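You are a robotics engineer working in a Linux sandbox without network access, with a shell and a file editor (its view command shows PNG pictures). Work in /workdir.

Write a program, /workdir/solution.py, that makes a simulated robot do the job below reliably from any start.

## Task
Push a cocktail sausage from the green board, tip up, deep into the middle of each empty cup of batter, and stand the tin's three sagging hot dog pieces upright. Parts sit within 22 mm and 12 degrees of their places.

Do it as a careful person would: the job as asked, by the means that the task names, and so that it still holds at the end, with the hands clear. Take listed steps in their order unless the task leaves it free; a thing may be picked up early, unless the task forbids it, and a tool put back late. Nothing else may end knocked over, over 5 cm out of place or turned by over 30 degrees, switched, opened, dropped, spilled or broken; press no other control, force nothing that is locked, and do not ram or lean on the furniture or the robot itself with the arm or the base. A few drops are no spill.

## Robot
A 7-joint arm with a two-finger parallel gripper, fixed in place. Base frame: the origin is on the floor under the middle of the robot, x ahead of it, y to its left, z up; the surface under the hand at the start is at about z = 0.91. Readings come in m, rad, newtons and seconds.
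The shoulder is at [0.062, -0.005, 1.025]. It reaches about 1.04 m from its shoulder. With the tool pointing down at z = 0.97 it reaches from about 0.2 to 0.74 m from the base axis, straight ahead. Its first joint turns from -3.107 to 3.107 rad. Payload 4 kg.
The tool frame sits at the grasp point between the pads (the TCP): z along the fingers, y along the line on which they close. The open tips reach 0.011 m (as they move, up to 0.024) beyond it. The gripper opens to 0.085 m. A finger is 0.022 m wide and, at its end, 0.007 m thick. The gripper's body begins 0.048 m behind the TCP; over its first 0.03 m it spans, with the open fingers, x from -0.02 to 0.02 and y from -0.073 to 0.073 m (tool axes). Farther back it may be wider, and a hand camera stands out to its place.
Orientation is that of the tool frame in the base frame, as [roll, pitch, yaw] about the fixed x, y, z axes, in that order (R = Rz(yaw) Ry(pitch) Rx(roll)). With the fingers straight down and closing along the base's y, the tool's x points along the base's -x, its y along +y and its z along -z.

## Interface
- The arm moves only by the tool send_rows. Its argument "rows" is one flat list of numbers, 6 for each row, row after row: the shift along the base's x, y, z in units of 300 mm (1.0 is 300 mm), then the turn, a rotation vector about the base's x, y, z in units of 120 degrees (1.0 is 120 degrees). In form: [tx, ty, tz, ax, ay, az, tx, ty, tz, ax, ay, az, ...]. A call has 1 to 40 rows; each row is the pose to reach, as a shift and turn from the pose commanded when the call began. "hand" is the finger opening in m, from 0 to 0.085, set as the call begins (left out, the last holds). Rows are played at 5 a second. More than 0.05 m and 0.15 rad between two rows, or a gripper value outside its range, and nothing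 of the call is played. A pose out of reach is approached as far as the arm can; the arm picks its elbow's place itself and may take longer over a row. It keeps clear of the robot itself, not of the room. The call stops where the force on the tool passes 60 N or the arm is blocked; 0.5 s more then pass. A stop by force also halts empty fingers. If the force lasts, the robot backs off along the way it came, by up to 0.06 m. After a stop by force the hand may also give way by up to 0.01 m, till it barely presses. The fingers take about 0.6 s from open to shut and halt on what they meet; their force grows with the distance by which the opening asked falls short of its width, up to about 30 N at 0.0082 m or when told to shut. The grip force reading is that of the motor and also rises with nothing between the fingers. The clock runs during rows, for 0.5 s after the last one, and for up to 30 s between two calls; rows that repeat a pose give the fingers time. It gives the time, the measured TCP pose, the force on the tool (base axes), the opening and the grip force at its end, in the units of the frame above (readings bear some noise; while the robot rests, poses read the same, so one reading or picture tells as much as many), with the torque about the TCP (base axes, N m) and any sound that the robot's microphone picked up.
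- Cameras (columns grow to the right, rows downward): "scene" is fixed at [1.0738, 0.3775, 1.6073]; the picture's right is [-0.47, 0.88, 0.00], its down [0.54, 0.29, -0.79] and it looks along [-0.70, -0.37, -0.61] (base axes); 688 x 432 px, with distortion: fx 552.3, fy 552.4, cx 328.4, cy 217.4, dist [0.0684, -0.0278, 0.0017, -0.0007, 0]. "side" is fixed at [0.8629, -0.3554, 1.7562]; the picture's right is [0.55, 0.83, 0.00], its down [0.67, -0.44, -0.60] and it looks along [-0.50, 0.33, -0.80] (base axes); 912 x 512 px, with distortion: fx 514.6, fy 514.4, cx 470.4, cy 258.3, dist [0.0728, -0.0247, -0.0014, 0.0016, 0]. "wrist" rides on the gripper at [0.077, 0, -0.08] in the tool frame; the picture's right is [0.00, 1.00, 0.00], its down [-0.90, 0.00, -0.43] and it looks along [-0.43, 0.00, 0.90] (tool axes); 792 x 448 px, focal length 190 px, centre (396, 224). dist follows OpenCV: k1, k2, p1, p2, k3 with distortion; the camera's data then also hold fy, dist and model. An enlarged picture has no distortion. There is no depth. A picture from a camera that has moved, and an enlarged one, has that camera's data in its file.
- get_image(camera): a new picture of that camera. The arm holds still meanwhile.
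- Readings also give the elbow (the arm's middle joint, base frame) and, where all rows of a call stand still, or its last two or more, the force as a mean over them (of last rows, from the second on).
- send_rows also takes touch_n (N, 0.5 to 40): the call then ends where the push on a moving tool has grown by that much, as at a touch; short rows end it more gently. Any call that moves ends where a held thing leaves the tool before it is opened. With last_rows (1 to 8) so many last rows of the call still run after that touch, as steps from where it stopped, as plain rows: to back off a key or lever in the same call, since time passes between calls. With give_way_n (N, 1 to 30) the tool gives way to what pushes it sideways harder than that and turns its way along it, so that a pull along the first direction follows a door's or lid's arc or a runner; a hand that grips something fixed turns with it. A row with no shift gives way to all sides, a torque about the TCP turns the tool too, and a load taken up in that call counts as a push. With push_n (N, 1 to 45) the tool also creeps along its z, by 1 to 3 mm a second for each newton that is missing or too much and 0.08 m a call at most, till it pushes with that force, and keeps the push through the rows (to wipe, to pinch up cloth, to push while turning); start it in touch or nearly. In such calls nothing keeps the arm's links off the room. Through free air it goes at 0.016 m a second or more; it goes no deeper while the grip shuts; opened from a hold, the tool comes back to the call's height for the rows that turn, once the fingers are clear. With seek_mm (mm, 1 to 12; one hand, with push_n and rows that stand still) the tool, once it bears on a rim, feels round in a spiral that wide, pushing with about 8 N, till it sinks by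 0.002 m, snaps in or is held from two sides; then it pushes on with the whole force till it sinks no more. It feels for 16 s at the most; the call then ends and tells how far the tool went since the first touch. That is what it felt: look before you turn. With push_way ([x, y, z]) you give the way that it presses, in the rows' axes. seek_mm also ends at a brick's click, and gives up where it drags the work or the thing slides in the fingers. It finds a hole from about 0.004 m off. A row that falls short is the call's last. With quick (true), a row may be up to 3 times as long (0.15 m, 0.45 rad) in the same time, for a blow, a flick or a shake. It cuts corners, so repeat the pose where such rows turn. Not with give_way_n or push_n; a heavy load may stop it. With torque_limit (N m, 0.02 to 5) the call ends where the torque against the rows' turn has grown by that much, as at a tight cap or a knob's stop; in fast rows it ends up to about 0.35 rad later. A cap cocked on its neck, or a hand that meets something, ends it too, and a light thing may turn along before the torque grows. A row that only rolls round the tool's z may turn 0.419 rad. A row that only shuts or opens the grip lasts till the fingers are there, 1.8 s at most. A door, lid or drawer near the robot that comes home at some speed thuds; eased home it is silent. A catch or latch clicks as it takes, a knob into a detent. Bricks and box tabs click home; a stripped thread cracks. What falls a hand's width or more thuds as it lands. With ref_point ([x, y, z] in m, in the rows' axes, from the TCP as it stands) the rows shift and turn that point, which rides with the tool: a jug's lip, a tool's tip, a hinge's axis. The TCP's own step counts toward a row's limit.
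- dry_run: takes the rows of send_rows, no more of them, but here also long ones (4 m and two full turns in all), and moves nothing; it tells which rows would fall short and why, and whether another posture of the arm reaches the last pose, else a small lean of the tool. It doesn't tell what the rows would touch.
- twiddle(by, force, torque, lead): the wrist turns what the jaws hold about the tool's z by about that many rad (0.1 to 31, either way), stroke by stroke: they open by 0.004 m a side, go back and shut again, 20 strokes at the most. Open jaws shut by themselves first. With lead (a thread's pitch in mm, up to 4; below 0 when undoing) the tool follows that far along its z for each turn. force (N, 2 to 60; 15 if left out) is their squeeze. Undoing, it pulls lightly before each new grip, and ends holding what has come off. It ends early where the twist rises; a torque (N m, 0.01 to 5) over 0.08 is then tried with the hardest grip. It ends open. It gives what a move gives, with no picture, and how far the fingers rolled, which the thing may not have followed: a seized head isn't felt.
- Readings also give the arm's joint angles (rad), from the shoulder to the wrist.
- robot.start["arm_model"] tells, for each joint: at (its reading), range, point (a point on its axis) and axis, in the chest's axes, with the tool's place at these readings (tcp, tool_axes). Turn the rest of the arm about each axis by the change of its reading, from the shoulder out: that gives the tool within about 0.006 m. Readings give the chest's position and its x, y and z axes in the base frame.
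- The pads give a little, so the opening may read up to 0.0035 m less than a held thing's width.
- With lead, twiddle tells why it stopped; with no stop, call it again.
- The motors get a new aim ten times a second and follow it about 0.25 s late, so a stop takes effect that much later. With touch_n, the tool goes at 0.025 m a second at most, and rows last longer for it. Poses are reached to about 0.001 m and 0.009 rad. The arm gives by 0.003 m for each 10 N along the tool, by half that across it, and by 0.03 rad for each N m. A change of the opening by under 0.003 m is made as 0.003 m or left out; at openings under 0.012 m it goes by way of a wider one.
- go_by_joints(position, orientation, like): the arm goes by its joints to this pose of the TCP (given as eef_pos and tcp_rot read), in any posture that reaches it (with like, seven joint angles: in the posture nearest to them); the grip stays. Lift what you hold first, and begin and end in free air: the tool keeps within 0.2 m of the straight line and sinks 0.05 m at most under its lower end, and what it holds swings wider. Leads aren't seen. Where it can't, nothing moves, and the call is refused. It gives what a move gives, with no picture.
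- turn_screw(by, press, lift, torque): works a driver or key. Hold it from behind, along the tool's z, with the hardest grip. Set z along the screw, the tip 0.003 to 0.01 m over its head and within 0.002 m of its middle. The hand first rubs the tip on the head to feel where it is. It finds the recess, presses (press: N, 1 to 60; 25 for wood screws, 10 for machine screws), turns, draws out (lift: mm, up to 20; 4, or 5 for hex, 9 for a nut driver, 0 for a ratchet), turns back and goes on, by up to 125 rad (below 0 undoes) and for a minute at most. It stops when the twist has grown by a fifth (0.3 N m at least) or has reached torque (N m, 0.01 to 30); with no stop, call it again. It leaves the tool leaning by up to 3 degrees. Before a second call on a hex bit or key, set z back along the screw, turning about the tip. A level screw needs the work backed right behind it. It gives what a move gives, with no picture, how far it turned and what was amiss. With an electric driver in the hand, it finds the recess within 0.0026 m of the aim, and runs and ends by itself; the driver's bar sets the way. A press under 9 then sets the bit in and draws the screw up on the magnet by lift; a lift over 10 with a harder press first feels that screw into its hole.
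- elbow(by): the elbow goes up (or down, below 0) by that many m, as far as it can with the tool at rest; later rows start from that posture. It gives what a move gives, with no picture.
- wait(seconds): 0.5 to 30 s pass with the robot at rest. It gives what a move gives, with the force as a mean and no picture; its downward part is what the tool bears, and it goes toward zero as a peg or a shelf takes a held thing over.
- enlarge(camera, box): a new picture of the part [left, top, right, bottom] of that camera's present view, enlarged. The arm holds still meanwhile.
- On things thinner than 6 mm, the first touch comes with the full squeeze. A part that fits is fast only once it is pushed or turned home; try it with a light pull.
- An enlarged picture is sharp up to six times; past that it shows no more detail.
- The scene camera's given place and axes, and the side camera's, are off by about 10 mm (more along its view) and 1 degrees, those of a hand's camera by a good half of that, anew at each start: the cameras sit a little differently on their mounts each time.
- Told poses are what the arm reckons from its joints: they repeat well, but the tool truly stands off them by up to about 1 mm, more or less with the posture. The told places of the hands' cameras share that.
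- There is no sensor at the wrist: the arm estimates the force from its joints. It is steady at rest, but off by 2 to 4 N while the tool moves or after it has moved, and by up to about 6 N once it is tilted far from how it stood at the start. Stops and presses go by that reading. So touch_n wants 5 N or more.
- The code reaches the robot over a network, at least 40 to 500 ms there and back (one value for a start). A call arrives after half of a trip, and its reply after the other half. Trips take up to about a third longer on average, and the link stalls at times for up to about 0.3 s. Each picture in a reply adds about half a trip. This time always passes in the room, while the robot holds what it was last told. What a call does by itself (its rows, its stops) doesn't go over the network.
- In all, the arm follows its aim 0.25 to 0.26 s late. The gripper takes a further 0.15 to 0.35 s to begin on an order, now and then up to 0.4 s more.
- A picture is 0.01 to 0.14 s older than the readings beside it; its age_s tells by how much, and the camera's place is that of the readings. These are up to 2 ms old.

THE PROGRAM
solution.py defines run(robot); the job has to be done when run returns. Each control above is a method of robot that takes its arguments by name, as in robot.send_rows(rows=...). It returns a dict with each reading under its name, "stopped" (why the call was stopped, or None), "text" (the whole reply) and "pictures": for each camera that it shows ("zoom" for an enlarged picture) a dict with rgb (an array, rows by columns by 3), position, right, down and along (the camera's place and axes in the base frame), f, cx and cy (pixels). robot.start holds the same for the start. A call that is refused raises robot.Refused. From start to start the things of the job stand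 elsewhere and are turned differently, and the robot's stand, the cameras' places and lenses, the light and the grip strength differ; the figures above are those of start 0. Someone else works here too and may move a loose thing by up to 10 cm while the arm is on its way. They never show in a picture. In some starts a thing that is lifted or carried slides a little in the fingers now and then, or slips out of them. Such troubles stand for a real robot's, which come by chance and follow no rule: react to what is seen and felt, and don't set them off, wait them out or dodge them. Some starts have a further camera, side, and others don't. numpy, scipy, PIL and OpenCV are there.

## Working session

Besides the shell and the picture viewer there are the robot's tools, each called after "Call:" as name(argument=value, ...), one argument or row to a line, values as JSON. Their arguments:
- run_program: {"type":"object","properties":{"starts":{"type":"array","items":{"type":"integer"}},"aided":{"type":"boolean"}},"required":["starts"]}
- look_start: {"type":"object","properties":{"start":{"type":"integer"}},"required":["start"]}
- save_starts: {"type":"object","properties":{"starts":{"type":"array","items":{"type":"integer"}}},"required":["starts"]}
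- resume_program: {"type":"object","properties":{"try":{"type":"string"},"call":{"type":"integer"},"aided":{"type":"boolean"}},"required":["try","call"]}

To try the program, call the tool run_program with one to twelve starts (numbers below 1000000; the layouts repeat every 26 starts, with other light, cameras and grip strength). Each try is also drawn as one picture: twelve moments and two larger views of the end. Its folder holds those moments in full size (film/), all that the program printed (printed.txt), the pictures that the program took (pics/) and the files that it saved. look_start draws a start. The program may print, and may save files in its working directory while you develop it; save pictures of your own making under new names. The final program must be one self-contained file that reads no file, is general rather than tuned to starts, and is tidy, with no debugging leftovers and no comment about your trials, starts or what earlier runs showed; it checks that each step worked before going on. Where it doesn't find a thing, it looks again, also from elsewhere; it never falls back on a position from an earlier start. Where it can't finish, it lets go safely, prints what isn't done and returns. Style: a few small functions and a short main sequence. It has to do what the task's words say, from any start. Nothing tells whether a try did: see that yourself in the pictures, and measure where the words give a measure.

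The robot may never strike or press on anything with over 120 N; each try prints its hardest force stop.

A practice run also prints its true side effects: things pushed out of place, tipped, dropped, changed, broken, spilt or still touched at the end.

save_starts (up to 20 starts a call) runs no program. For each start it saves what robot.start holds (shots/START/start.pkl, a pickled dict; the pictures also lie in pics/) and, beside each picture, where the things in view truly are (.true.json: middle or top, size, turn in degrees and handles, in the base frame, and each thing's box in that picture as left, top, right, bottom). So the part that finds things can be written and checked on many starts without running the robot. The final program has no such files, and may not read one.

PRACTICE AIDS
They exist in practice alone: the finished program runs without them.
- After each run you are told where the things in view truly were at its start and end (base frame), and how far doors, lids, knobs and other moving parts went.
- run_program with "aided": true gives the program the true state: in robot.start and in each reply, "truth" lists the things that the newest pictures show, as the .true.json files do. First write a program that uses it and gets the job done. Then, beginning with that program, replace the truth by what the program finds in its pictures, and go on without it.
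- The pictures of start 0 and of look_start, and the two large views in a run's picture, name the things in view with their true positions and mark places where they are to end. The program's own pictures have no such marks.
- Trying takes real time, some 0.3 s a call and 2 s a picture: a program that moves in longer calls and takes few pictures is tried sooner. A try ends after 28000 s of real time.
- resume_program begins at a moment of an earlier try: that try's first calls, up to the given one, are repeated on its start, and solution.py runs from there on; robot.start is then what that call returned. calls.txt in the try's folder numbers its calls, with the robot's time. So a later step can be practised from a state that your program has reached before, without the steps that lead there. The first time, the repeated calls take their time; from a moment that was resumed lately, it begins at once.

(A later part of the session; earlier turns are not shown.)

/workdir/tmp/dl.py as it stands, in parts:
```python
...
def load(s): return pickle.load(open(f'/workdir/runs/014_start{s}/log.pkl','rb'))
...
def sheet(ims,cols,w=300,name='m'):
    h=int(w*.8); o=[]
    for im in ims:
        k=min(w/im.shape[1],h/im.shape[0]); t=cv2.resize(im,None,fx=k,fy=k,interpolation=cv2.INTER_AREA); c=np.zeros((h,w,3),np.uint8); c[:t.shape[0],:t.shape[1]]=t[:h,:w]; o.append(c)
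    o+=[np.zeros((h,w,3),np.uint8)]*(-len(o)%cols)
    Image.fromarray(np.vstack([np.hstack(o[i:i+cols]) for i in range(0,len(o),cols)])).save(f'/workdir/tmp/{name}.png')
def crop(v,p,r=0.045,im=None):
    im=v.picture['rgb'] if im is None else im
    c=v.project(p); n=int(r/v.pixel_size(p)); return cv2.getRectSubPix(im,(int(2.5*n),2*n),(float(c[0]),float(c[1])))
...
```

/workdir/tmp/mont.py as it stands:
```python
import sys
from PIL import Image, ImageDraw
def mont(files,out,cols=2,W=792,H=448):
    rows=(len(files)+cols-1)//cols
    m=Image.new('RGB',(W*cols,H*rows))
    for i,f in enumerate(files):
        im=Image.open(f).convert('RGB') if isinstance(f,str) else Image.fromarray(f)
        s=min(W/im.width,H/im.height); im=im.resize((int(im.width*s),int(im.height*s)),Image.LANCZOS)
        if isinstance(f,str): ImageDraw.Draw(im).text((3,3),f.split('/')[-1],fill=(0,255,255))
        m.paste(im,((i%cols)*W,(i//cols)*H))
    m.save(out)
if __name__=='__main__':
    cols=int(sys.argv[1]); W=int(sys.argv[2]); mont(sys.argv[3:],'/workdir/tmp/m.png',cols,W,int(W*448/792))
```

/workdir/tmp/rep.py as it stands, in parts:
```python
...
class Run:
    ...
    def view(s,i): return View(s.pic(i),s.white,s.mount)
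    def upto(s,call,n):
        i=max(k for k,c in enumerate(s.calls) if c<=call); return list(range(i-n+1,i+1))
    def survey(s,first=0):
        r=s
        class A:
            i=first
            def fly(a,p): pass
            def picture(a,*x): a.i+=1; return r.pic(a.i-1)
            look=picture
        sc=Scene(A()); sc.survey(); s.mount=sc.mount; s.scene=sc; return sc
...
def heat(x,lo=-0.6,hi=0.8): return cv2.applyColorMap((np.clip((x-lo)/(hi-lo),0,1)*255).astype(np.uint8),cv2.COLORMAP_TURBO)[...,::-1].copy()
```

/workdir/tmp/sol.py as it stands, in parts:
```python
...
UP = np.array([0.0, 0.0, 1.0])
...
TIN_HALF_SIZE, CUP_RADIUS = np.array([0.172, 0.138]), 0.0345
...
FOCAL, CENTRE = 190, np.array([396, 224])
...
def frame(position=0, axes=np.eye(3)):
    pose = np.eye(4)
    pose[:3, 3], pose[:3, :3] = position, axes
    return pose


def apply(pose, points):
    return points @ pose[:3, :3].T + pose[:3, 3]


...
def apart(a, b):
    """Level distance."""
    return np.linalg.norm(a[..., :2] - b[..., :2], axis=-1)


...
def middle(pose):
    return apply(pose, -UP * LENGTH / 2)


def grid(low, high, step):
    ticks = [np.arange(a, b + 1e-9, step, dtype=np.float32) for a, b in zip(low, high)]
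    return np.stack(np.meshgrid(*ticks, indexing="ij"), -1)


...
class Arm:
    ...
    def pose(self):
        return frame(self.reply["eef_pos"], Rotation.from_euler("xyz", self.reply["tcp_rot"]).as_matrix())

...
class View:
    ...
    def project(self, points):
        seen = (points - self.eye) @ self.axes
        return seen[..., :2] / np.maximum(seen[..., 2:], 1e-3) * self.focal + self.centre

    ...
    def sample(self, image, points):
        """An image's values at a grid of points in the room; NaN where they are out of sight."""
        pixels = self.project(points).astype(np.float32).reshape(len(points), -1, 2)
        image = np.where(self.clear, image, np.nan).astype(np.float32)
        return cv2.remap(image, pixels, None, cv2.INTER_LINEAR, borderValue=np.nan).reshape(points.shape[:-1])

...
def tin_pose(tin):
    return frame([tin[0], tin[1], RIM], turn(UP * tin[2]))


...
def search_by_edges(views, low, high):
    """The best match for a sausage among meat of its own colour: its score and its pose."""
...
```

View /workdir/tmp/m.png

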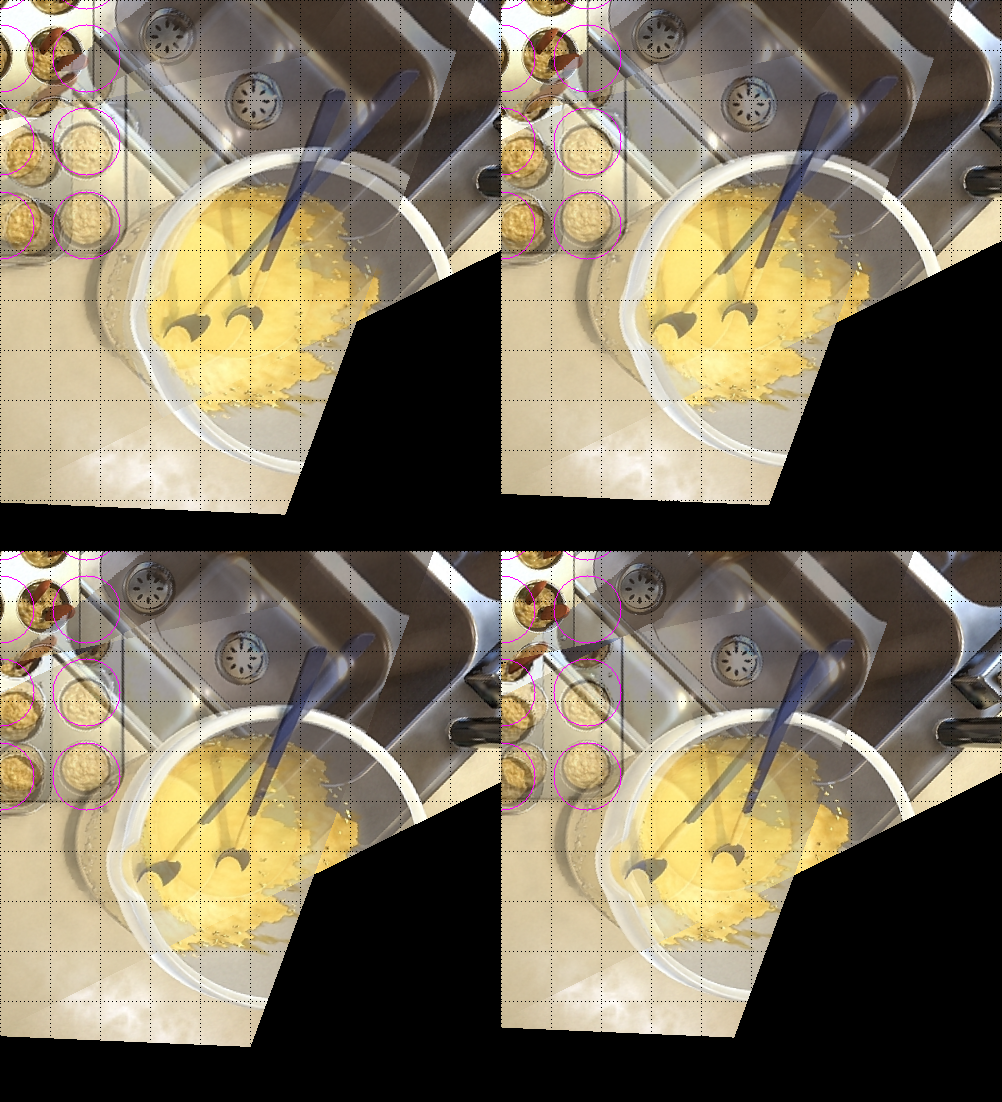

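```bash
cd /workdir; grep -v -E "clumps|truth (hot|muf|mix|prep|fork)|refused|holds True|feel 0.0|shows True|tin_in_place True" runs/016_start16/trace.txt | cut -c1-200 | sed -E 's/gcost.*to tip/.. to/; s/ mount.*board/ board/' | awk '/Dropped/{f=1} f' | grep -E -A7 "Dropped|Looking|edges" | head -120
```

```text
Dropped on purpose near [0.29, 0.31]
   [85] holds False 0.0153 0.1
Looking again: the sausage slipped out
   [85] holds False 0.0153 0.1
239 [122] survey tin [211.  423.2] 45.7 board [543.   88.1 919. ] 2039 open [5, 1, 10, 4, 0, 9, 3, 6] finished [2] cpu 3
259 [131] examine [551.2 131.9 942.5] cpu 0.4 errs [0.33, 0.35, 0.35, 0.4, 0.55, 0.56, 0.56, 0.56]
      tip [552.7 127.3 964.5] mid [552.7 127.3 941.5] tilt 0.0 dir 0 xyaw 0
      tip [590.6 149.  964.1] mid [590.6 149.  941.1] tilt 0.0 dir 0 xyaw 0
      truth cocktai [0.592, 0.149, 0.942] tilt 0 yaw -62.0 [0.919, 0.965]
      truth cocktai [0.554, 0.128, 0.942] tilt 0 yaw 156.0 [0.919, 0.965]
--
Dropped on purpose near [0.24, 0.21]
   [203] holds False 0.0153 0.1
Looking again: the sausage slipped out
   [203] holds False 0.0153 0.1
473 [240] survey tin [211.2 423.2] 45.3 board [542.6  87.1 919. ] 2013 open [10, 4, 0, 9, 3, 6] finished [1, 2, 5] cpu 3
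495 [249] examine [441.3 -42.6 935.3] cpu 0.4 errs [0.32, 0.32, 0.34, 0.34]
      tip [441.9 -42.5 956. ] mid [441.9 -42.5 933. ] tilt 0.0 dir 0 xyaw 0
      truth cocktai [0.443, -0.041, 0.933] tilt 0 yaw -57.0 [0.91, 0.956]
   plan cost 0.82 w 20 .. to [122.7 333.9 959. ] mid [122.7 333.9 936. ] tilt 0.0 dir 0 xyaw 45 cpu 0.2
      truth cocktai [0.123, 0.335, 1.009] tilt 0 yaw -28.0 [0.986, 1.032]
--
Dropped on purpose near [0.57, 0.38]
   [320] holds False 0.0153 0.1
Looking again: the sausage slipped out
   [320] holds False 0.0153 0.1
701 [357] survey tin [211.  423.1] 44.8 board [543.2  86.1 919. ] 2039 open [0, 9, 3, 6] finished [1, 2, 4, 5, 10] cpu 2
721 [366] examine [613.5 235.5 920.7] cpu 0.3 errs [0.26, 0.26, 0.65, 0.65, 1.07, 1.1]
      tip [632.  253.3 920. ] mid [615.1 237.8 920. ] tilt 90.0 dir 43 xyaw 43
      truth cocktai [0.616, 0.238, 0.92] tilt 90 yaw -47.0 [0.908, 0.932]
   plan cost 12.42 w 20 .. to [593.  158.3 929. ] mid [593.  135.3 929. ] tilt 90.0 dir 90 xyaw 90 cpu 3.2
770 [387] examine [593.  135.3 929. ] cpu 0.4 errs [0.2, 0.2, 0.2, 0.57, 0.57, 0.57, 0.76, 0.85]
--
Looking again: it is no longer where it was seen
   [391] holds False 0.0364 0.1
852 [430] survey tin [211.1 423.1] 45.8 board [544.1  89.3 919. ] 2050 open [0, 9, 3, 6] finished [1, 2, 4, 5, 10] cpu 2
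873 [439] examine [591.8 133.7 930.1] cpu 0.3 errs [0.2, 0.2, 0.57, 0.58, 1.23, 1.27]
      tip [592.  158.5 929. ] mid [592.3 135.5 929. ] tilt 90.0 dir 91 xyaw 91
      truth cocktai [0.593, 0.136, 0.929] tilt 90 yaw 0.0 [0.917, 0.941]
   plan cost 3.89 w 20 .. to [493.8  40.6 965. ] mid [493.8  40.6 942. ] tilt 0.0 dir 0 xyaw -45 cpu 
926 [462] examine [493.8  40.6 942. ] cpu 0.4 errs [0.47, 0.47, 0.47, 0.64, 0.67, 0.78]
--
Looking again: no grip fits a sausage
   [462] holds False 0.0323 0.1
992 [498] survey tin [211.2 423.1] 45.6 board [543.6  88.  919. ] 2034 open [0, 9, 3, 6] finished [1, 2, 4, 5, 10] cpu 2
1012 [507] examine [492.3  41.8 944.8] cpu 0.3 errs [0.43, 0.43, 0.64, 0.71]
      tip [493.5  39.5 964.3] mid [493.5  39.5 941.3] tilt 0.0 dir 0 xyaw 0
      truth cocktai [0.494, 0.04, 0.942] tilt 0 yaw 125.0 [0.919, 0.965]
   plan cost 0.90 w 20 .. to [361.  452.2 959. ] mid [361.  452.2 936. ] tilt 0.0 dir 0 xyaw 105 cpu 0.2
      truth cocktai [0.361, 0.452, 1.01] tilt 0 yaw -129.0 [0.987, 1.033]
--
   [599] edges 0.60 tip [338.  247.2 923. ] mid [315.2 245.  923.9] tilt 92.3 dir 5 xyaw -175 cpu 3
   plan cost 7.15 w 20 .. to [593.1 137.4 965. ] mid [593.1 137.4 942. ] tilt 0.0 dir 0 xyaw 105 cpu 0.3
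1252 [621] examine [593.1 137.4 942. ] cpu 0.3 errs [0.14, 0.14, 0.32, 0.32]
      tip [592.5 135.5 917.1] mid [592.8 135.7 940.1] tilt 179.2 dir -143 xyaw 37
      truth cocktai [0.593, 0.136, 0.942] tilt 180 yaw -106.0 [0.919, 0.965]
   plan cost 15.24 w 20 .. to [494.   15.6 929. ] mid [494.   38.6 929. ] tilt 90.0 dir -90 xyaw 61 cpu 
   [625] shows False [-0.8  2.4  4. ]
Looking again: it is no longer where it was seen
   [625] holds False 0.0364 0.1
1337 [664] survey tin [211.  423.3] 45.5 board [542.9  87.5 919. ] 2030 open [3, 6] finished [0, 1, 2, 4, 5, 9, 10] cpu 3
1358 [673] examine [592.3 138.7 946.1] cpu 0.3 errs [0.14, 0.14, 0.32, 0.32]
      tip [592.7 135.8 917. ] mid [592.9 136.  940. ] tilt 179.4 dir -155 xyaw 25
      truth cocktai [0.593, 0.136, 0.942] tilt 180 yaw -106.0 [0.919, 0.965]
   plan cost 15.22 w 20 .. to [492.8  15.7 929. ] mid [492.8  38.7 929. ] tilt 90.0 dir -90 xyaw 61 cpu 
   [677] shows False [-0.8  2.5  4. ]
Looking again: it is no longer where it was seen
   [677] holds False 0.0364 0.0
1443 [716] survey tin [211.1 423.2] 45.6 board [543.1  88.7 919. ] 2033 open [3, 6] finished [0, 1, 2, 4, 5, 9, 10] cpu 2
1463 [725] examine [592.2 138.1 946.2] cpu 0.3 errs [0.14, 0.15, 0.32, 0.32]
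      tip [592.5 135.6 917. ] mid [592.7 135.7 940. ] tilt 179.5 dir -148 xyaw 32
      truth cocktai [0.593, 0.136, 0.942] tilt 180 yaw -106.0 [0.919, 0.965]
   plan cost 15.35 w 20 .. to [493.   16.7 929. ] mid [493.   39.7 929. ] tilt 90.0 dir -90 xyaw 61 cpu 
   [729] shows False [-0.8  2.8  4.6]
Looking again: it is no longer where it was seen
   [729] holds False 0.0364 0.0
1548 [768] survey tin [210.9 423.1] 45.2 board [542.8  86.5 919. ] 1999 open [3, 6] finished [0, 1, 2, 4, 5, 9, 10] cpu 2
1569 [777] examine [591.6 136.9 945.8] cpu 0.3 errs [0.13, 0.14, 0.31, 0.32]
      tip [592.3 135.6 917.2] mid [592.5 135.8 940.2] tilt 179.3 dir -125 xyaw 55
      truth cocktai [0.593, 0.136, 0.942] tilt 180 yaw -106.0 [0.919, 0.965]
   plan cost 15.21 w 20 .. to [493.   60.3 929. ] mid [493.   37.3 929. ] tilt 90.0 dir 90 xyaw -119
   [781] shows False [-0.8  2.5  4.2]
Looking again: it is no longer where it was seen
   [781] holds False 0.0364 0.1
1654 [820] survey tin [210.9 423.1] 45.7 board [543.2  88.1 919. ] 2035 open [3, 6] finished [0, 1, 2, 4, 5, 9, 10] cpu 2
1674 [829] examine [591.8 139.5 947.1] cpu 0.3 errs [0.14, 0.15, 0.34, 0.34]
      tip [592.4 135.6 917.1] mid [592.6 135.7 940.1] tilt 179.4 dir -142 xyaw 38
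      truth cocktai [0.593, 0.136, 0.942] tilt 180 yaw -106.0 [0.919, 0.965]
   plan cost 15.20 w 20 .. to [493.5  15.8 929. ] mid [493.5  38.8 929. ] tilt 90.0 dir -90 xyaw 61 cpu 
   [833] shows False [-1.1  2.4  4.1]
Looking again: it is no longer where it was seen
   [833] holds False 0.0364 0.1
1762 [872] survey tin [211.1 423.2] 45.5 board [542.9  88.  919. ] 2035 open [3, 6] finished [0, 1, 2, 4, 5, 9, 10] cpu 2
1783 [881] examine [592.1 138.  946.7] cpu 0.3 errs [0.14, 0.14, 0.32, 0.33]
      tip [592.6 135.5 916.9] mid [592.8 135.6 939.9] tilt 179.4 dir -141 xyaw 39
      truth cocktai [0.593, 0.136, 0.942] tilt 180 yaw -106.0 [0.919, 0.965]
   plan cost 15.22 w 20 .. to [493.   15.9 929. ] mid [493.   38.9 929. ] tilt 90.0 dir -90 xyaw 61 cpu 
   [885] shows False [-0.6  2.8  4.3]
Looking again: it is no longer where it was seen
   [885] holds False 0.0364 0.1
Not done: cup 4 was not seen with an upright sausage.
Not done: cup 7 was not seen with an upright sausage.
Not done: cup 8 was not seen with its pieces stood upright.
Not done: cup 9 was not seen with its pieces stood upright.
Not done: cup 12 was not seen with its pieces stood upright.
      final cocktai [0.593, 0.136, 0.942] tilt 180 -106.0 [0.919, 0.965]
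```

```bash
cd /workdir; F='clumps|truth (hot|muf|mix|prep|fork)|refused|shows True|tin_in_place True'; S='s/gcost [0-9.]*//; s/tip in tool.*to tip/.. to/; s/ mount.*board/ board/; s/the commanded pose.* \[(.*\] .* \[)/[\1/'; echo 16; grep -A4 "\[462\] examine" runs/016_start16/trace.txt | cut -c1-200; echo 30;  grep -v -E "$F" runs/016_start30/trace.txt | sed -E "$S" | cut -c1-190 | grep -B5 -A9 "STOP.*held thing"; echo 26; grep -v -E "$F|holds|feel 0.0" runs/016_start26/trace.txt | sed -E "$S" | cut -c1-170 | grep -B5  "Looking again: [ti][ht]" | head -70
```

```text
16
926 [462] examine [493.8  40.6 942. ] cpu 0.4 errs [0.47, 0.47, 0.47, 0.64, 0.67, 0.78]
      tip [493.2  39.5 964.6] mid [493.2  39.5 941.6] tilt 0.0 dir 0 xyaw 0
      tip [488.5  34.3 912.2] mid [491.3  37.3 934.8] tilt 169.7 dir -133 xyaw 47
      truth cocktai [0.494, 0.04, 0.942] tilt 0 yaw 125.0 [0.919, 0.965]
Looking again: no grip fits a sausage
30
      tip [589.3  55.7 956.2] mid [589.3  55.7 933.2] tilt 0.0 dir 0 xyaw 0
      truth cocktai [0.589, 0.056, 0.933] tilt 0 yaw 52.0 [0.91, 0.956]
   plan cost 0.78 w 20  pitch 0 .. to [277.1 559.8 959. ] mid [277.1 559.8 936. ] tilt 0.0 dir 0 xyaw 45 cpu 0.2
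   [316] feel 0.0 err [-0.3 -0.  -0.6] F [-1.1, -1.2, -1.1] w 0.0361 0.1 dq [-0.1  0.  -0.1 -0.   0.1  0.  -0. ]
   [317] holds True 0.0186 11.4
   [318] STOP stopped in row 6: the held thing left the tool; [-1.9, -2.7, -2.6] 0.0144 [0.5888, 0.056, 1.036]
Looking again: stopped in row 6: the held thing left the tool; the commanded pose is now the measured one
   [318] holds False 0.0144 0.0
589 [355] survey tin [247.7 530.1] 45.2 board [578. 192. 919.] 2018 open [4, 0, 3, 6] finished [1, 2, 5, 9, 10] cpu 3
608 [364] examine [588.9  56.5 933.8] cpu 0.3 errs [0.22, 0.22, 0.31, 0.32]
      tip [588.8  55.9 955.9] mid [588.8  55.9 932.9] tilt 0.0 dir 0 xyaw 0
      truth cocktai [0.588, 0.056, 0.933] tilt 0 yaw 51.0 [0.91, 0.956]
   plan cost 0.78 w 20  pitch 0 .. to [277.2 559.9 959. ] mid [277.2 559.9 936. ] tilt 0.0 dir 0 xyaw 45 cpu 0.2
   [368] feel 0.0 err [-0.5  0.1 -0.4] F [-0.6, -0.6, 1.2] w 0.0365 0.1 dq [-0.   0.  -0.1 -0.   0.   0.  -0. ]
   [369] holds True 0.0186 11.3
26
      tip [ 592.3 -118.5  965.7] mid [ 592.3 -118.5  942.7] tilt 0.0 dir 0 xyaw 0
      truth cocktai [0.592, -0.119, 0.942] tilt 0 yaw 134.0 [0.919, 0.965]
      truth cocktai [0.6, -0.163, 0.942] tilt 0 yaw 108.0 [0.919, 0.965]
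   plan cost 0.78 w 20  pitch 0 .. to [540.9 387.2 959. ] mid [540.9 387.2 936. ] tilt 0.0 dir 0 xyaw 0 cpu 0.2
Dropped on purpose near [0.59, -0.05]
Looking again: the sausage slipped out
--
375 [195] examine [687.7 108.  933.2] cpu 0.3 errs [0.18, 0.19, 0.25, 0.25]
      tip [688.  108.6 955.8] mid [688.  108.6 932.8] tilt 0.0 dir 0 xyaw 0
      truth cocktai [0.688, 0.108, 0.933] tilt 0 yaw -56.0 [0.91, 0.956]
   plan cost 0.73 w 20  pitch 0 .. to [373.4 300.7 959. ] mid [373.4 300.7 936. ] tilt 0.0 dir 0 xyaw 0 cpu 0.2
Dropped on purpose near [0.54, 0.2]
Looking again: the sausage slipped out
--
594 [313] examine [659.4 -74.8 933.8] cpu 0.3 errs [0.18, 0.18, 0.25, 0.25]
      tip [660.2 -74.3 956.5] mid [660.2 -74.3 933.5] tilt 0.0 dir 0 xyaw 0
      truth cocktai [0.66, -0.075, 0.933] tilt 0 yaw -116.0 [0.91, 0.956]
   plan cost 0.79 w 20  pitch 0 .. to [540.9 300.6 959. ] mid [540.9 300.6 936. ] tilt 0.0 dir 0 xyaw 0 cpu 0.2
Dropped on purpose near [0.62, 0.06]
Looking again: the sausage slipped out
--
      truth cocktai [0.592, -0.084, 0.92] tilt 90 yaw -180.0 [0.906, 0.934]
   plan cost 3.89 w 20  pitch 40 .. to [ 424.4 -168.2  965. ] mid [ 424.4 -168.2  942. ] tilt 0.0 dir 0 xyaw 15 cpu 0.3
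   [436] STOP stopped in row 7: the force on the tool changed by as much as was asked; [-0.7, -2.7, 4.2] 0.036 [0.5917, -0.0352, 0.9577]
   [437] STOP stopped in row 3: the force on the tool changed by as much as was asked; [0.5, -2.0, 4.8] 0.036 [0.5918, -0.0366, 0.9571]
   [437] feel 33.2 err [ 0.1 24.8 22. ] F [0.5, -2.0, 4.8] w 0.036 0.1 dq [ 0.  -0.   0.1  0.  -0.  -0.   0. ]
Looking again: the fingers met something
--
910 [485] examine [591.8 -84.8 923.3] cpu 0.4 errs [0.2, 0.21, 0.55, 0.55, 1.23, 1.34]
      tip [591.5 -59.5 920. ] mid [591.7 -82.5 920. ] tilt 90.0 dir 91 xyaw 91
      truth cocktai [0.592, -0.084, 0.92] tilt 90 yaw -180.0 [0.906, 0.934]
   plan cost 4.29 w 20  pitch 50 .. to [ 567.5 -170.5  965. ] mid [ 567.5 -170.5  942. ] tilt 0.0 dir 0 xyaw 45 cpu 0.3
   [489] shows False [-1.3  2.6  4.5]
Looking again: it is no longer where it was seen
--
1004 [537] examine [590.8 -84.7 924.4] cpu 0.3 errs [0.23, 0.23, 0.54, 0.56, 1.17, 1.23]
      tip [591.6 -59.3 920. ] mid [591.8 -82.3 920. ] tilt 90.0 dir 90 xyaw 90
      truth cocktai [0.592, -0.084, 0.92] tilt 90 yaw -180.0 [0.906, 0.934]
   plan cost 4.39 w 20  pitch 50 .. to [ 564.9 -170.1  965. ] mid [ 564.9 -170.1  942. ] tilt 0.0 dir 0 xyaw 45 cpu 0.2
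   [541] shows False [-1.2  2.5  4.4]
Looking again: it is no longer where it was seen
--
1257 [664] examine [590.4 -84.8 923.7] cpu 0.3 errs [0.22, 0.22, 0.57, 0.57, 1.19, 1.21]
      tip [591.6 -59.2 920. ] mid [591.8 -82.2 920. ] tilt 90.0 dir 90 xyaw 90
      truth cocktai [0.592, -0.084, 0.92] tilt 90 yaw -180.0 [0.906, 0.934]
   plan cost 4.47 w 20  pitch 50 .. to [ 563.2 -169.7  965. ] mid [ 563.2 -169.7  942. ] tilt 0.0 dir 0 xyaw 45 cpu 0.2
   [668] shows False [-1.3  2.1  4. ]
Looking again: it is no longer where it was seen
--
1351 [716] examine [590.7 -84.2 924.2] cpu 0.3 errs [0.2, 0.21, 0.54, 0.54, 0.89, 1.29]
      tip [591.8 -59.7 920. ] mid [591.9 -82.7 920. ] tilt 90.0 dir 90 xyaw 90
      truth cocktai [0.592, -0.084, 0.92] tilt 90 yaw -180.0 [0.906, 0.934]
   plan cost 4.37 w 20  pitch 50 .. to [ 565.1 -171.1  965. ] mid [ 565.1 -171.1  942. ] tilt 0.0 dir 0 xyaw 45 cpu 0.2
   [720] shows False [-1.4  2.1  4. ]
Looking again: it is no longer where it was seen
--
1444 [768] examine [590.8 -85.2 923.9] cpu 0.3 errs [0.23, 0.23, 0.56, 0.56, 1.16, 1.23]
      tip [591.8 -59.3 920. ] mid [591.9 -82.3 920. ] tilt 90.0 dir 90 xyaw 90
      truth cocktai [0.592, -0.084, 0.92] tilt 90 yaw -180.0 [0.906, 0.934]
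   plan cost 4.49 w 20  pitch 50 .. to [ 563.7 -169.6  965. ] mid [ 563.7 -169.6  942. ] tilt 0.0 dir 0 xyaw 45 cpu 0.2
   [772] shows False [-1.4  2.2  4.1]
Looking again: it is no longer where it was seen
--
      truth cocktai [0.592, -0.084, 0.92] tilt 90 yaw -180.0 [0.906, 0.934]
   plan cost 4.37 w 20  pitch 50 .. to [ 563.8 -169.3  965. ] mid [ 563.8 -169.3  942. ] tilt 0.0 dir 0 xyaw 45 cpu 0.2
   [825] STOP stopped in row 9: the force on the tool changed by as much as was asked; [1.0, -2.3, 2.1] 0.036 [0.5922, -0.0467, 0.9587]
   [826] STOP stopped in row 5: the force on the tool changed by as much as was asked; [-1.5, -4.0, 2.2] 0.036 [0.5918, -0.0548, 0.9498]
   [826] feel 15.7 err [-0.1  9.9 12.2] F [-1.5, -4.0, 2.2] w 0.036 0.0 dq [-0.2  0.  -0.3 -0.   0.2  0.1 -0.1]
Looking again: the fingers met something
```

```bash
cd /workdir/tmp; grep -E "survey|edges" ../runs/016_start33/trace.txt | cut -c1-150 | tail -9; cat > t26.py <<'E'
from rep import *
from dl import sheet,crop
r=Run('016_start33')
calls=[int(m) for m in re.findall(r'\[(\d+)\] survey',open(r.d+'/trace.txt').read())]
first=r.upto(calls[-1],12)[0]; sc=r.survey(first); p=np.array([.222,.29,.92])
print([(len(c),c.mean(0)) for c in sc.meat if apart(c.mean(0),p)<.1],sc.strips.mean(0))
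ims=[]
for i in range(first,first+8):
    v=r.view(i); px=v.project(p); print(i,px,v.sample(v.redness,p[None,None])[0])
    if (abs(px-CENTRE)<CENTRE).all(): ims.append(crop(v,p,.08))
sheet(ims,4,320)
E
python3 t26.py
```

```text
   [914] edges 0.53 tip [262.4 323.2 916.6] mid [283.2 313.9 920.1] tilt 98.8 dir 156 xyaw -24 cpu 3
1496 [950] survey tin [176.3 531.1] 45.3 mount [-0.3 -0.2 -0.2] [ -4.9   4.9 -13.2] board [508.  194.3 919. ] 1991 open [6] finished [0, 1, 2, 3, 4, 5
   [974] edges 0.53 tip [389.7 392.1 922.7] mid [408.7 380.  927.3] tilt 101.5 dir 147 xyaw -33 cpu 2
1586 [1010] survey tin [176.2 531.2] 45.1 mount [-0.3 -0.3 -0.1] [ -5.    5.1 -12.9] board [507.7 192.4 919. ] 1973 open [6] finished [0, 1, 2, 3, 4, 
   [1034] edges 0.57 tip [430.7 365.2 937.2] mid [413.3 377.6 928.6] tilt 67.8 dir -36 xyaw -36 cpu 3
1675 [1070] survey tin [176.2 530.9] 45.2 mount [-0.4 -0.2 -0.1] [ -4.9   4.5 -13.2] board [507.6 193.2 919. ] 1984 open [6] finished [0, 1, 2, 3, 4, 
   [1094] edges 0.52 tip [392.3 392.1 925.7] mid [411.8 380.  925.9] tilt 90.6 dir 148 xyaw -32 cpu 2
1762 [1130] survey tin [176.3 530.9] 45.1 mount [-0.4 -0.3 -0. ] [ -4.5   4.9 -13.1] board [507.8 194.  919. ] 1976 open [6] finished [0, 1, 2, 3, 4, 
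   [1154] edges 0.54 tip [391.4 391.7 927.3] mid [411.1 379.9 927. ] tilt 89.2 dir 149 xyaw 149 cpu 2
[(135, array([0.22, 0.29, 0.92]))] [0.36 0.35 0.92]
326 [276.36 267.3 ] [0.52]
327 [266.63 399.39] [nan]
328 [281.33 218.9 ] [0.49]
329 [303.15 349.56] [nan]
330 [328.28 174.31] [0.51]
331 [369.77 321.18] [nan]
332 [409.1  157.33] [0.57]
333 [445.31 326.23] [nan]
```

View /workdir/tmp/m.png

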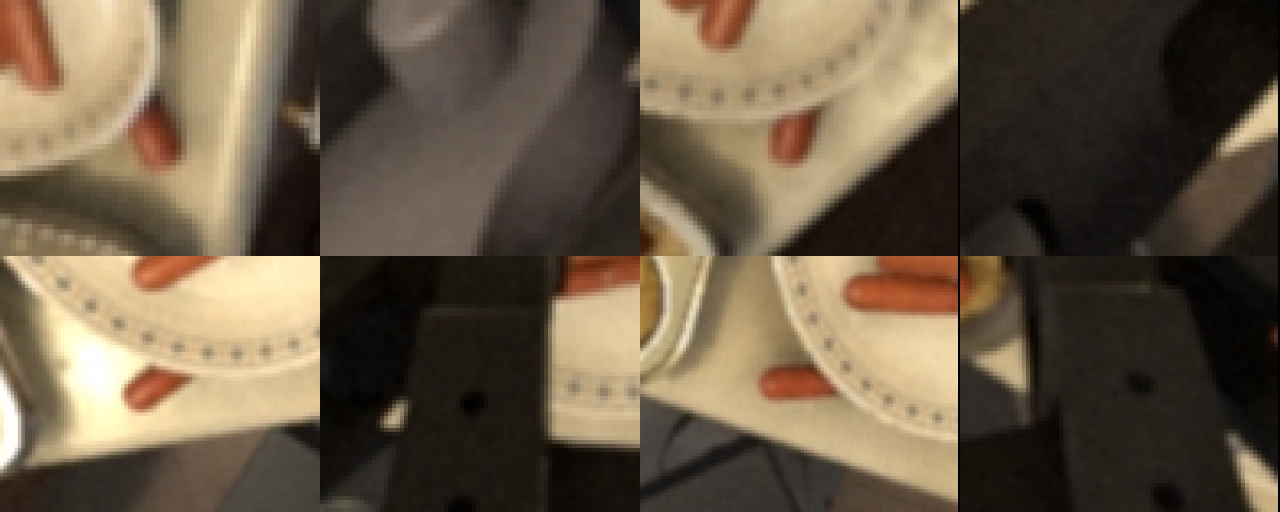

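```bash
cd /workdir/tmp; grep -E "examine \[2[12].*(28|29)[0-9]\.[0-9] 92" ../runs/016_start33/trace.txt | cut -c1-150 | tail -3; cat > t27.py <<'E'
from rep import *
def ring_score(view, patch, radius, step):
    offsets = grid([-radius - 4*step] * 2, [radius + 4*step] * 2, step) @ np.array([1, 1j])
    ring = np.exp(-0.5 * ((abs(offsets) - radius) / (1.3*step)) ** 2)
    kernel = ring / ring.sum() * np.exp(2j * np.angle(offsets))
    dx, dy = np.nan_to_num(np.gradient(view.sample(view.colour.mean(2), patch)))
    edges = (dx + 1j * dy) ** 2 / (dx**2 + dy**2 + 0.03**2)
    return sum(cv2.filter2D(part(edges).astype(np.float32), -1, part(kernel).copy()) for part in (np.real, np.imag))
if __name__=='__main__':
  for n in ('016_start28','016_start26','015_start36','015_start39'):
    r=Run(n); sc=r.survey(); V=[r.view(i) for i in range(12)]; T=np.linalg.inv(tin_pose(sc.tin)); step=.002
    for name,c,zs,rs in (('bowl',(.205,.28),np.arange(1.005,1.03,.005),np.arange(.138,.16,.003)),('plate',(0,-.26),np.arange(.92,.945,.005),np.arange(.11,.14,.003))):
        c=apply(tin_pose(sc.tin),np.array([*c,0])); out=[]
        for z,rad in product(zs,rs):
            P=grid([*c[:2]-.2,z],[*c[:2]+.2,z],step)[:,:,0]; S=sum(ring_score(v,P,rad,step) for v in V); out.append((S.max(),z,rad,apply(T,P.reshape(-1,3)[S.argmax()])[:2]*1000))
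        out.sort(key=lambda o:-o[0]); print(n,name,*['%.2f z%.3f r%.3f %s'%o for o in out[:3]],sep=' | ')
E
python3 t27.py
```

```text
1603 [1019] examine [218.9 291.2 923.5] cpu 0.5 errs [0.63, 0.82, 1.1, 1.11, 1.12, 1.13, 1.15, 1.16]
1692 [1079] examine [218.9 290.9 923.8] cpu 0.5 errs [0.66, 0.82, 0.97, 1.06, 1.12, 1.14, 1.15, 1.17]
1780 [1139] examine [217.9 291.6 922.6] cpu 0.5 errs [0.48, 1.01, 1.09, 1.14, 1.16, 1.17, 1.18, 1.21]
016_start28 | bowl | 1.23 z1.010 r0.156 [207.83 279.98] | 1.21 z1.010 r0.153 [207.81 277.16] | 1.17 z1.010 r0.150 [203.56 275.77]
016_start28 | plate | 4.02 z0.930 r0.119 [ -19.85 -268.35] | 3.82 z0.930 r0.122 [ -21.26 -266.93] | 3.80 z0.935 r0.119 [ -19.85 -268.35]
016_start26 | bowl | 1.03 z1.010 r0.153 [210.99 277.98] | 1.01 z1.010 r0.156 [213.   279.98] | 1.01 z1.010 r0.150 [208.98 273.99]
016_start26 | plate | 3.84 z0.935 r0.119 [ -18.02 -265.95] | 3.75 z0.930 r0.119 [ -18.02 -267.95] | 3.71 z0.930 r0.122 [ -20.03 -269.94]
015_start36 | bowl | 0.89 z1.005 r0.159 [215. 288.] | 0.88 z1.005 r0.156 [211. 286.] | 0.87 z1.010 r0.150 [205. 276.]
015_start36 | plate | 3.32 z0.935 r0.119 [ -18. -268.] | 3.21 z0.935 r0.122 [ -20. -268.] | 3.18 z0.930 r0.122 [ -20. -268.]
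015_start39 | bowl | 0.98 z1.010 r0.153 [213.51 274.38] | 0.97 z1.005 r0.156 [214.88 284.29] | 0.95 z1.010 r0.150 [209.27 272.95]
015_start39 | plate | 4.07 z0.935 r0.119 [ -16.93 -268.56] | 3.91 z0.930 r0.119 [ -15.52 -267.14] | 3.77 z0.930 r0.122 [ -18.35 -267.16]
```

```bash
cd /workdir/tmp; cat > t28.py <<'E'
from t27 import *
import time
for d in sorted(glob.glob('/workdir/runs/01[0256]_*')):
    try: r=Run(d); sc=r.survey()
    except Exception as e: print(d,e); continue
    V=[r.view(i) for i in range(8)]; T=np.linalg.inv(tin_pose(sc.tin)); step=.003; o=[]; t0=time.time()
    for z,rad in ((1.01,.153),(.932,.119)):
        P=grid([*sc.tin[:2]-.6,z],[*sc.tin[:2]+.6,z],step)[:,:,0]; S=sum(ring_score(v,P,rad,step) for v in V); c=P.reshape(-1,3)[S.argmax()]
        o.append('%.2f/%.2f (%.0f %.0f)'%(S.max(),S[apart(P,c)>.04].max(),*apply(T,c)[:2]*1000))
    print(d[14:],*o,'%.1fs'%(time.time()-t0),flush=True)
E
python3 t28.py; python3 - <<'E'
from rep import *
r=Run('016_start33'); sc=r.survey()
for c in (1019,1079,1139):
    V=[r.view(i) for i in r.upto(c,3)]; p=np.array([.219,.291]); s,pose=search_by_edges(V,[*p-.04,.917],[*p+.04,.968]); print(s,middle(pose),pose[:3,2])
E
```

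```text
/workdir/runs/010_start0 the tin's cups can't be made out
012_start10 0.58/0.55 (-33 111) 2.10/1.12 (-17 -264) 0.6s
012_start11 1.00/0.56 (206 278) 2.22/1.26 (-19 -267) 0.6s
012_start12 0.77/0.62 (209 279) 2.86/1.55 (-18 -267) 0.5s
012_start14 0.82/0.58 (210 282) 2.65/1.42 (-17 -267) 0.6s
012_start16 1.15/0.63 (207 285) 2.45/1.32 (-18 -267) 0.6s
012_start21 1.12/0.78 (207 281) 2.84/1.59 (-18 -267) 0.6s
012_start24 0.60/0.58 (-17 -288) 2.88/1.52 (-17 -267) 0.6s
012_start5 0.84/0.59 (208 284) 2.63/1.45 (-17 -267) 0.7s
015_start16 1.23/0.66 (209 279) 2.38/1.34 (-18 -267) 0.6s
015_start36 0.59/0.43 (-30 99) 2.36/1.22 (-18 -267) 0.6s
015_start37 0.96/0.56 (210 278) 2.16/1.22 (-17 -267) 0.6s
015_start39 0.85/0.61 (211 273) 2.65/1.42 (-16 -267) 0.6s
015_start43 0.62/0.60 (207 281) 2.91/1.67 (-19 -267) 0.6s
015_start45 1.06/0.63 (207 277) 2.86/1.57 (-18 -267) 0.7s
015_start48 1.05/0.64 (209 280) 2.78/1.56 (-18 -267) 0.6s
015_start49 0.88/0.63 (210 282) 2.74/1.52 (-17 -267) 0.6s
016_start16 1.19/0.66 (207 282) 2.36/1.31 (-20 -267) 0.6s
016_start26 0.74/0.62 (211 278) 2.54/1.41 (-19 -267) 0.5s
016_start27 1.03/0.63 (210 276) 2.26/1.30 (-18 -267) 0.6s
016_start28 1.11/0.66 (208 281) 2.79/1.42 (-21 -269) 0.6s
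016_start29 0.98/0.58 (210 278) 2.75/1.52 (-19 -269) 0.6s
016_start30 0.75/0.67 (210 286) 2.96/1.66 (-17 -267) 0.6s
016_start33 0.86/0.71 (210 287) 2.72/1.61 (-19 -267) 0.6s
016_start34 1.66/0.85 (210 276) 1.97/1.17 (-18 -267) 0.5s
0.5138598226008743 [0.22 0.29 0.92] [-0.96  0.19 -0.19]
0.5479157239886363 [0.22 0.29 0.92] [-0.94  0.28 -0.17]
0.561629232702168 [0.22 0.29 0.92] [-0.96  0.29 -0.05]
```

```bash
cd /workdir/tmp; cat > t28.py <<'E'
from t27 import *
import time,pickle,os
if not os.path.exists('surv.pkl'):
    D={}
    for d in sorted(glob.glob('/workdir/runs/01[256]_*')):
        r=Run(d); sc=r.survey(); D[d[14:]]=(d,sc.tin,sc.mount)
    pickle.dump(D,open('surv.pkl','wb'))
for n,(d,tin,mount) in pickle.load(open('surv.pkl','rb')).items():
    r=Run(d); r.mount=mount
    V=[r.view(i) for i in range(8)]; T=np.linalg.inv(tin_pose(tin)); step=.003; o=[]
    P=grid([*tin[:2]-.6,0],[*tin[:2]+.6,0],step)[:,:,0]
    Y=np.array([v.sample(v.colour@[.5,.5,-1],P+UP*.94) for v in V]); Y=np.nansum(np.clip(Y,0,.5),0)/np.maximum(np.isfinite(Y).sum(0),1); Y=ndimage.gaussian_filter(Y,.04/step)
    c=P.reshape(-1,3)[Y.argmax()]; o.append('Y %.2f/%.2f (%.0f %.0f)'%(Y.max(),Y[apart(P,c)>.12].max(),*apply(T,c)[:2]*1000))
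    S=sum(ring_score(v,P+UP*1.01,.153,step) for v in V)*Y; c=P.reshape(-1,3)[S.argmax()]
    o.append('%.2f/%.2f (%.0f %.0f)'%(S.max(),S[apart(P,c)>.025].max(),*apply(T,c)[:2]*1000))
    print(n,*o,flush=True)
E
python3 t28.py
```

```text
012_start10 Y 0.36/0.32 (7 -273) 0.14/0.09 (-217 348)
012_start11 Y 0.35/0.34 (-6 -271) 0.22/0.17 (206 278)
012_start12 Y 0.35/0.33 (-12 -269) 0.16/0.16 (209 283)
012_start14 Y 0.37/0.36 (-5 -272) 0.18/0.17 (-271 403)
012_start16 Y 0.36/0.34 (-4 -265) 0.26/0.17 (207 285)
012_start21 Y 0.36/0.34 (-7 -265) 0.25/0.18 (207 281)
012_start24 Y 0.35/0.28 (-5 -261) 0.18/0.16 (-17 -288)
012_start5 Y 0.36/0.35 (-7 -269) 0.19/0.18 (-250 408)
015_start16 Y 0.36/0.34 (-5 -267) 0.28/0.19 (209 279)
015_start36 Y 0.35/0.21 (6 -273) 0.11/0.08 (0 -306)
015_start37 Y 0.36/0.36 (-2 -274) 0.22/0.17 (210 278)
015_start39 Y 0.35/0.35 (-237 374) 0.19/0.18 (-260 355)
015_start43 Y 0.33/0.30 (-14 -271) 0.15/0.14 (-254 407)
015_start45 Y 0.36/0.35 (-7 -269) 0.23/0.19 (207 277)
015_start48 Y 0.35/0.34 (-7 -269) 0.22/0.20 (209 280)
015_start49 Y 0.36/0.35 (-7 -269) 0.20/0.19 (-258 399)
016_start16 Y 0.36/0.34 (-5 -265) 0.28/0.17 (207 282)
016_start26 Y 0.39/0.36 (241 341) 0.25/0.19 (211 278)
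016_start27 Y 0.38/0.36 (240 351) 0.32/0.22 (210 276)
016_start28 Y 0.35/0.33 (-6 -267) 0.22/0.15 (208 281)
016_start29 Y 0.36/0.34 (-6 -269) 0.20/0.18 (210 278)
016_start30 Y 0.36/0.32 (-9 -267) 0.16/0.16 (-269 393)
016_start33 Y 0.36/0.36 (-4 -269) 0.23/0.20 (-249 411)
016_start34 Y 0.35/0.28 (3 -255) 0.41/0.25 (210 276)
```

```bash
cd /workdir/tmp; cat > t29.py <<'E'
from t27 import *
import pickle
D=pickle.load(open('surv.pkl','rb')); rows=[]
for n in ('012_start10','015_start39','012_start24','015_start43'):
    d,tin,mount=D[n]; r=Run(d); r.mount=mount; V=[r.view(i) for i in range(12)]; row=[]
    P=apply(frame([*tin[:2],0],tin_pose(tin)[:3,:3]),grid([-.3,-.2,0],[.5,.6,0],.003)[:,:,0])
    for z in (.94,1.01):
        C=np.array([np.dstack([v.sample(v.colour[...,k],P+UP*z) for k in range(3)]) for v in V]); N=np.isfinite(C).sum(0); M=np.nansum(C,0)/np.maximum(N,1)
        row.append(np.clip(np.exp(M)*170*(N>0),0,255).astype(np.uint8))
        if z<1: row.append(heat(np.minimum(M[...,0],M[...,1])-M[...,2],-.2,.8)); row.append(heat(N[...,0],0,8))
    rows.append(np.hstack(row))
Image.fromarray(np.vstack(rows)).save('m.png')
E
python3 t29.py
```

```text
(no output)
```

View /workdir/tmp/m.png

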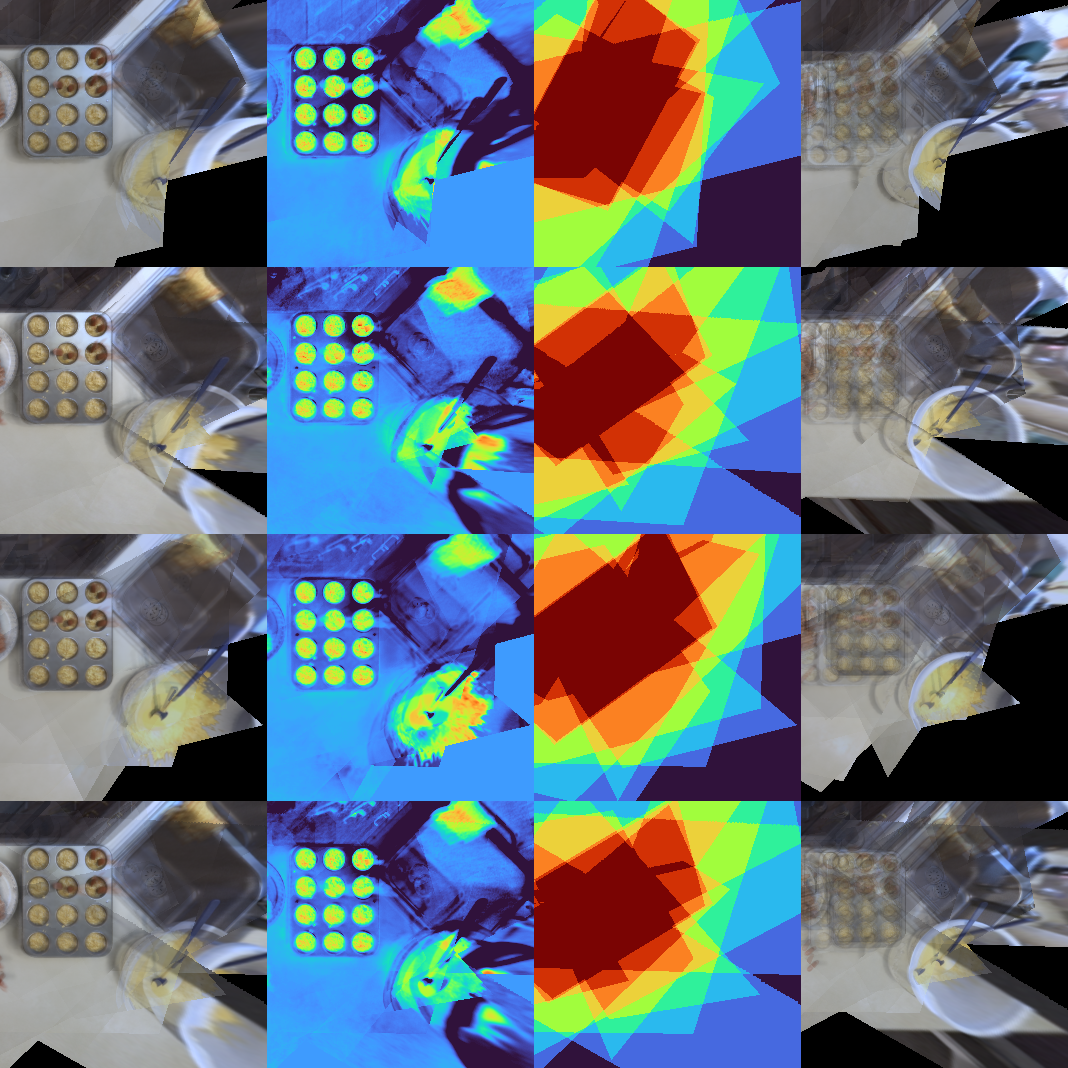

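```bash
cd /workdir/tmp; cat > t28.py <<'E'
from t27 import *
import time,pickle,os
for n,(d,tin,mount) in pickle.load(open('surv.pkl','rb')).items():
    r=Run(d); r.mount=mount
    V=[r.view(i) for i in range(12)]; T=np.linalg.inv(tin_pose(tin)); step=.003; o=[]
    P=grid([*tin[:2]-.6,0],[*tin[:2]+.6,0],step)[:,:,0]
    gap=np.linalg.norm(np.maximum(abs(apply(T,P)[...,:2])-TIN_HALF_SIZE,0),axis=-1); ok=(gap>.11)&(gap<.22)
    Y=np.array([v.sample(v.colour[...,:2].min(2)-v.colour[...,2],P+UP*.94) for v in V]); Y=ndimage.gaussian_filter((Y>.3).sum(0)/np.maximum(np.isfinite(Y).sum(0),1),.04/step)
    R=[ring_score(v,P+UP*1.01,.153,step) for v in V]
    for S in (sum(R)*ok,sum(R[:8])*ok*np.minimum(Y,.2),sum(R)*ok*np.minimum(Y,.2)):
        c=P.reshape(-1,3)[S.argmax()]; o.append('%.2f (%.0f %.0f)'%(S.max()/S[apart(P,c)>.03].max(),*apply(T,c)[:2]*1000))
    print(n,*o,'Y%.2f'%Y.ravel()[S.argmax()],flush=True)
E
python3 t28.py
```

```text
012_start10 1.21 (212 276) 1.20 (209 279) 1.46 (212 276) Y0.37
012_start11 1.67 (206 278) 1.62 (206 278) 1.72 (206 278) Y0.47
012_start12 1.44 (209 279) 1.42 (209 279) 1.68 (209 279) Y0.46
012_start14 1.45 (212 280) 1.55 (210 282) 1.87 (212 280) Y0.43
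012_start16 1.88 (207 285) 1.83 (207 285) 2.07 (207 285) Y0.41
012_start21 1.67 (209 279) 1.64 (207 281) 1.67 (209 279) Y0.41
012_start24 1.01 (-17 -288) 1.02 (209 276) 1.33 (209 276) Y0.54
012_start5 1.33 (210 282) 1.80 (208 284) 2.01 (210 282) Y0.46
015_start16 1.82 (209 279) 1.68 (209 279) 1.84 (209 279) Y0.41
015_start36 1.34 (207 279) 1.15 (207 276) 1.50 (207 279) Y0.53
015_start37 1.93 (210 278) 1.71 (210 278) 1.93 (210 278) Y0.49
015_start39 1.36 (213 275) 1.47 (211 273) 1.40 (213 275) Y0.38
015_start43 1.21 (207 277) 1.65 (207 281) 1.71 (207 277) Y0.36
015_start45 1.55 (207 277) 1.41 (207 277) 1.55 (207 277) Y0.40
015_start48 1.53 (206 277) 1.73 (209 280) 1.73 (206 277) Y0.40
015_start49 1.54 (210 282) 1.86 (210 282) 1.79 (210 282) Y0.42
016_start16 1.69 (207 282) 1.79 (207 282) 1.99 (207 282) Y0.42
016_start26 1.09 (211 278) 1.37 (211 278) 1.09 (211 278) Y0.70
016_start27 1.59 (210 276) 1.61 (210 276) 1.59 (210 276) Y0.66
016_start28 1.73 (206 279) 1.75 (208 281) 1.79 (206 279) Y0.39
016_start29 1.50 (210 278) 1.83 (210 278) 1.50 (210 278) Y0.40
016_start30 1.23 (210 282) 1.32 (210 286) 1.27 (210 282) Y0.41
016_start33 1.38 (210 287) 1.60 (210 287) 1.53 (210 287) Y0.41
016_start34 2.02 (210 276) 2.05 (210 276) 2.02 (210 276) Y0.49
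```

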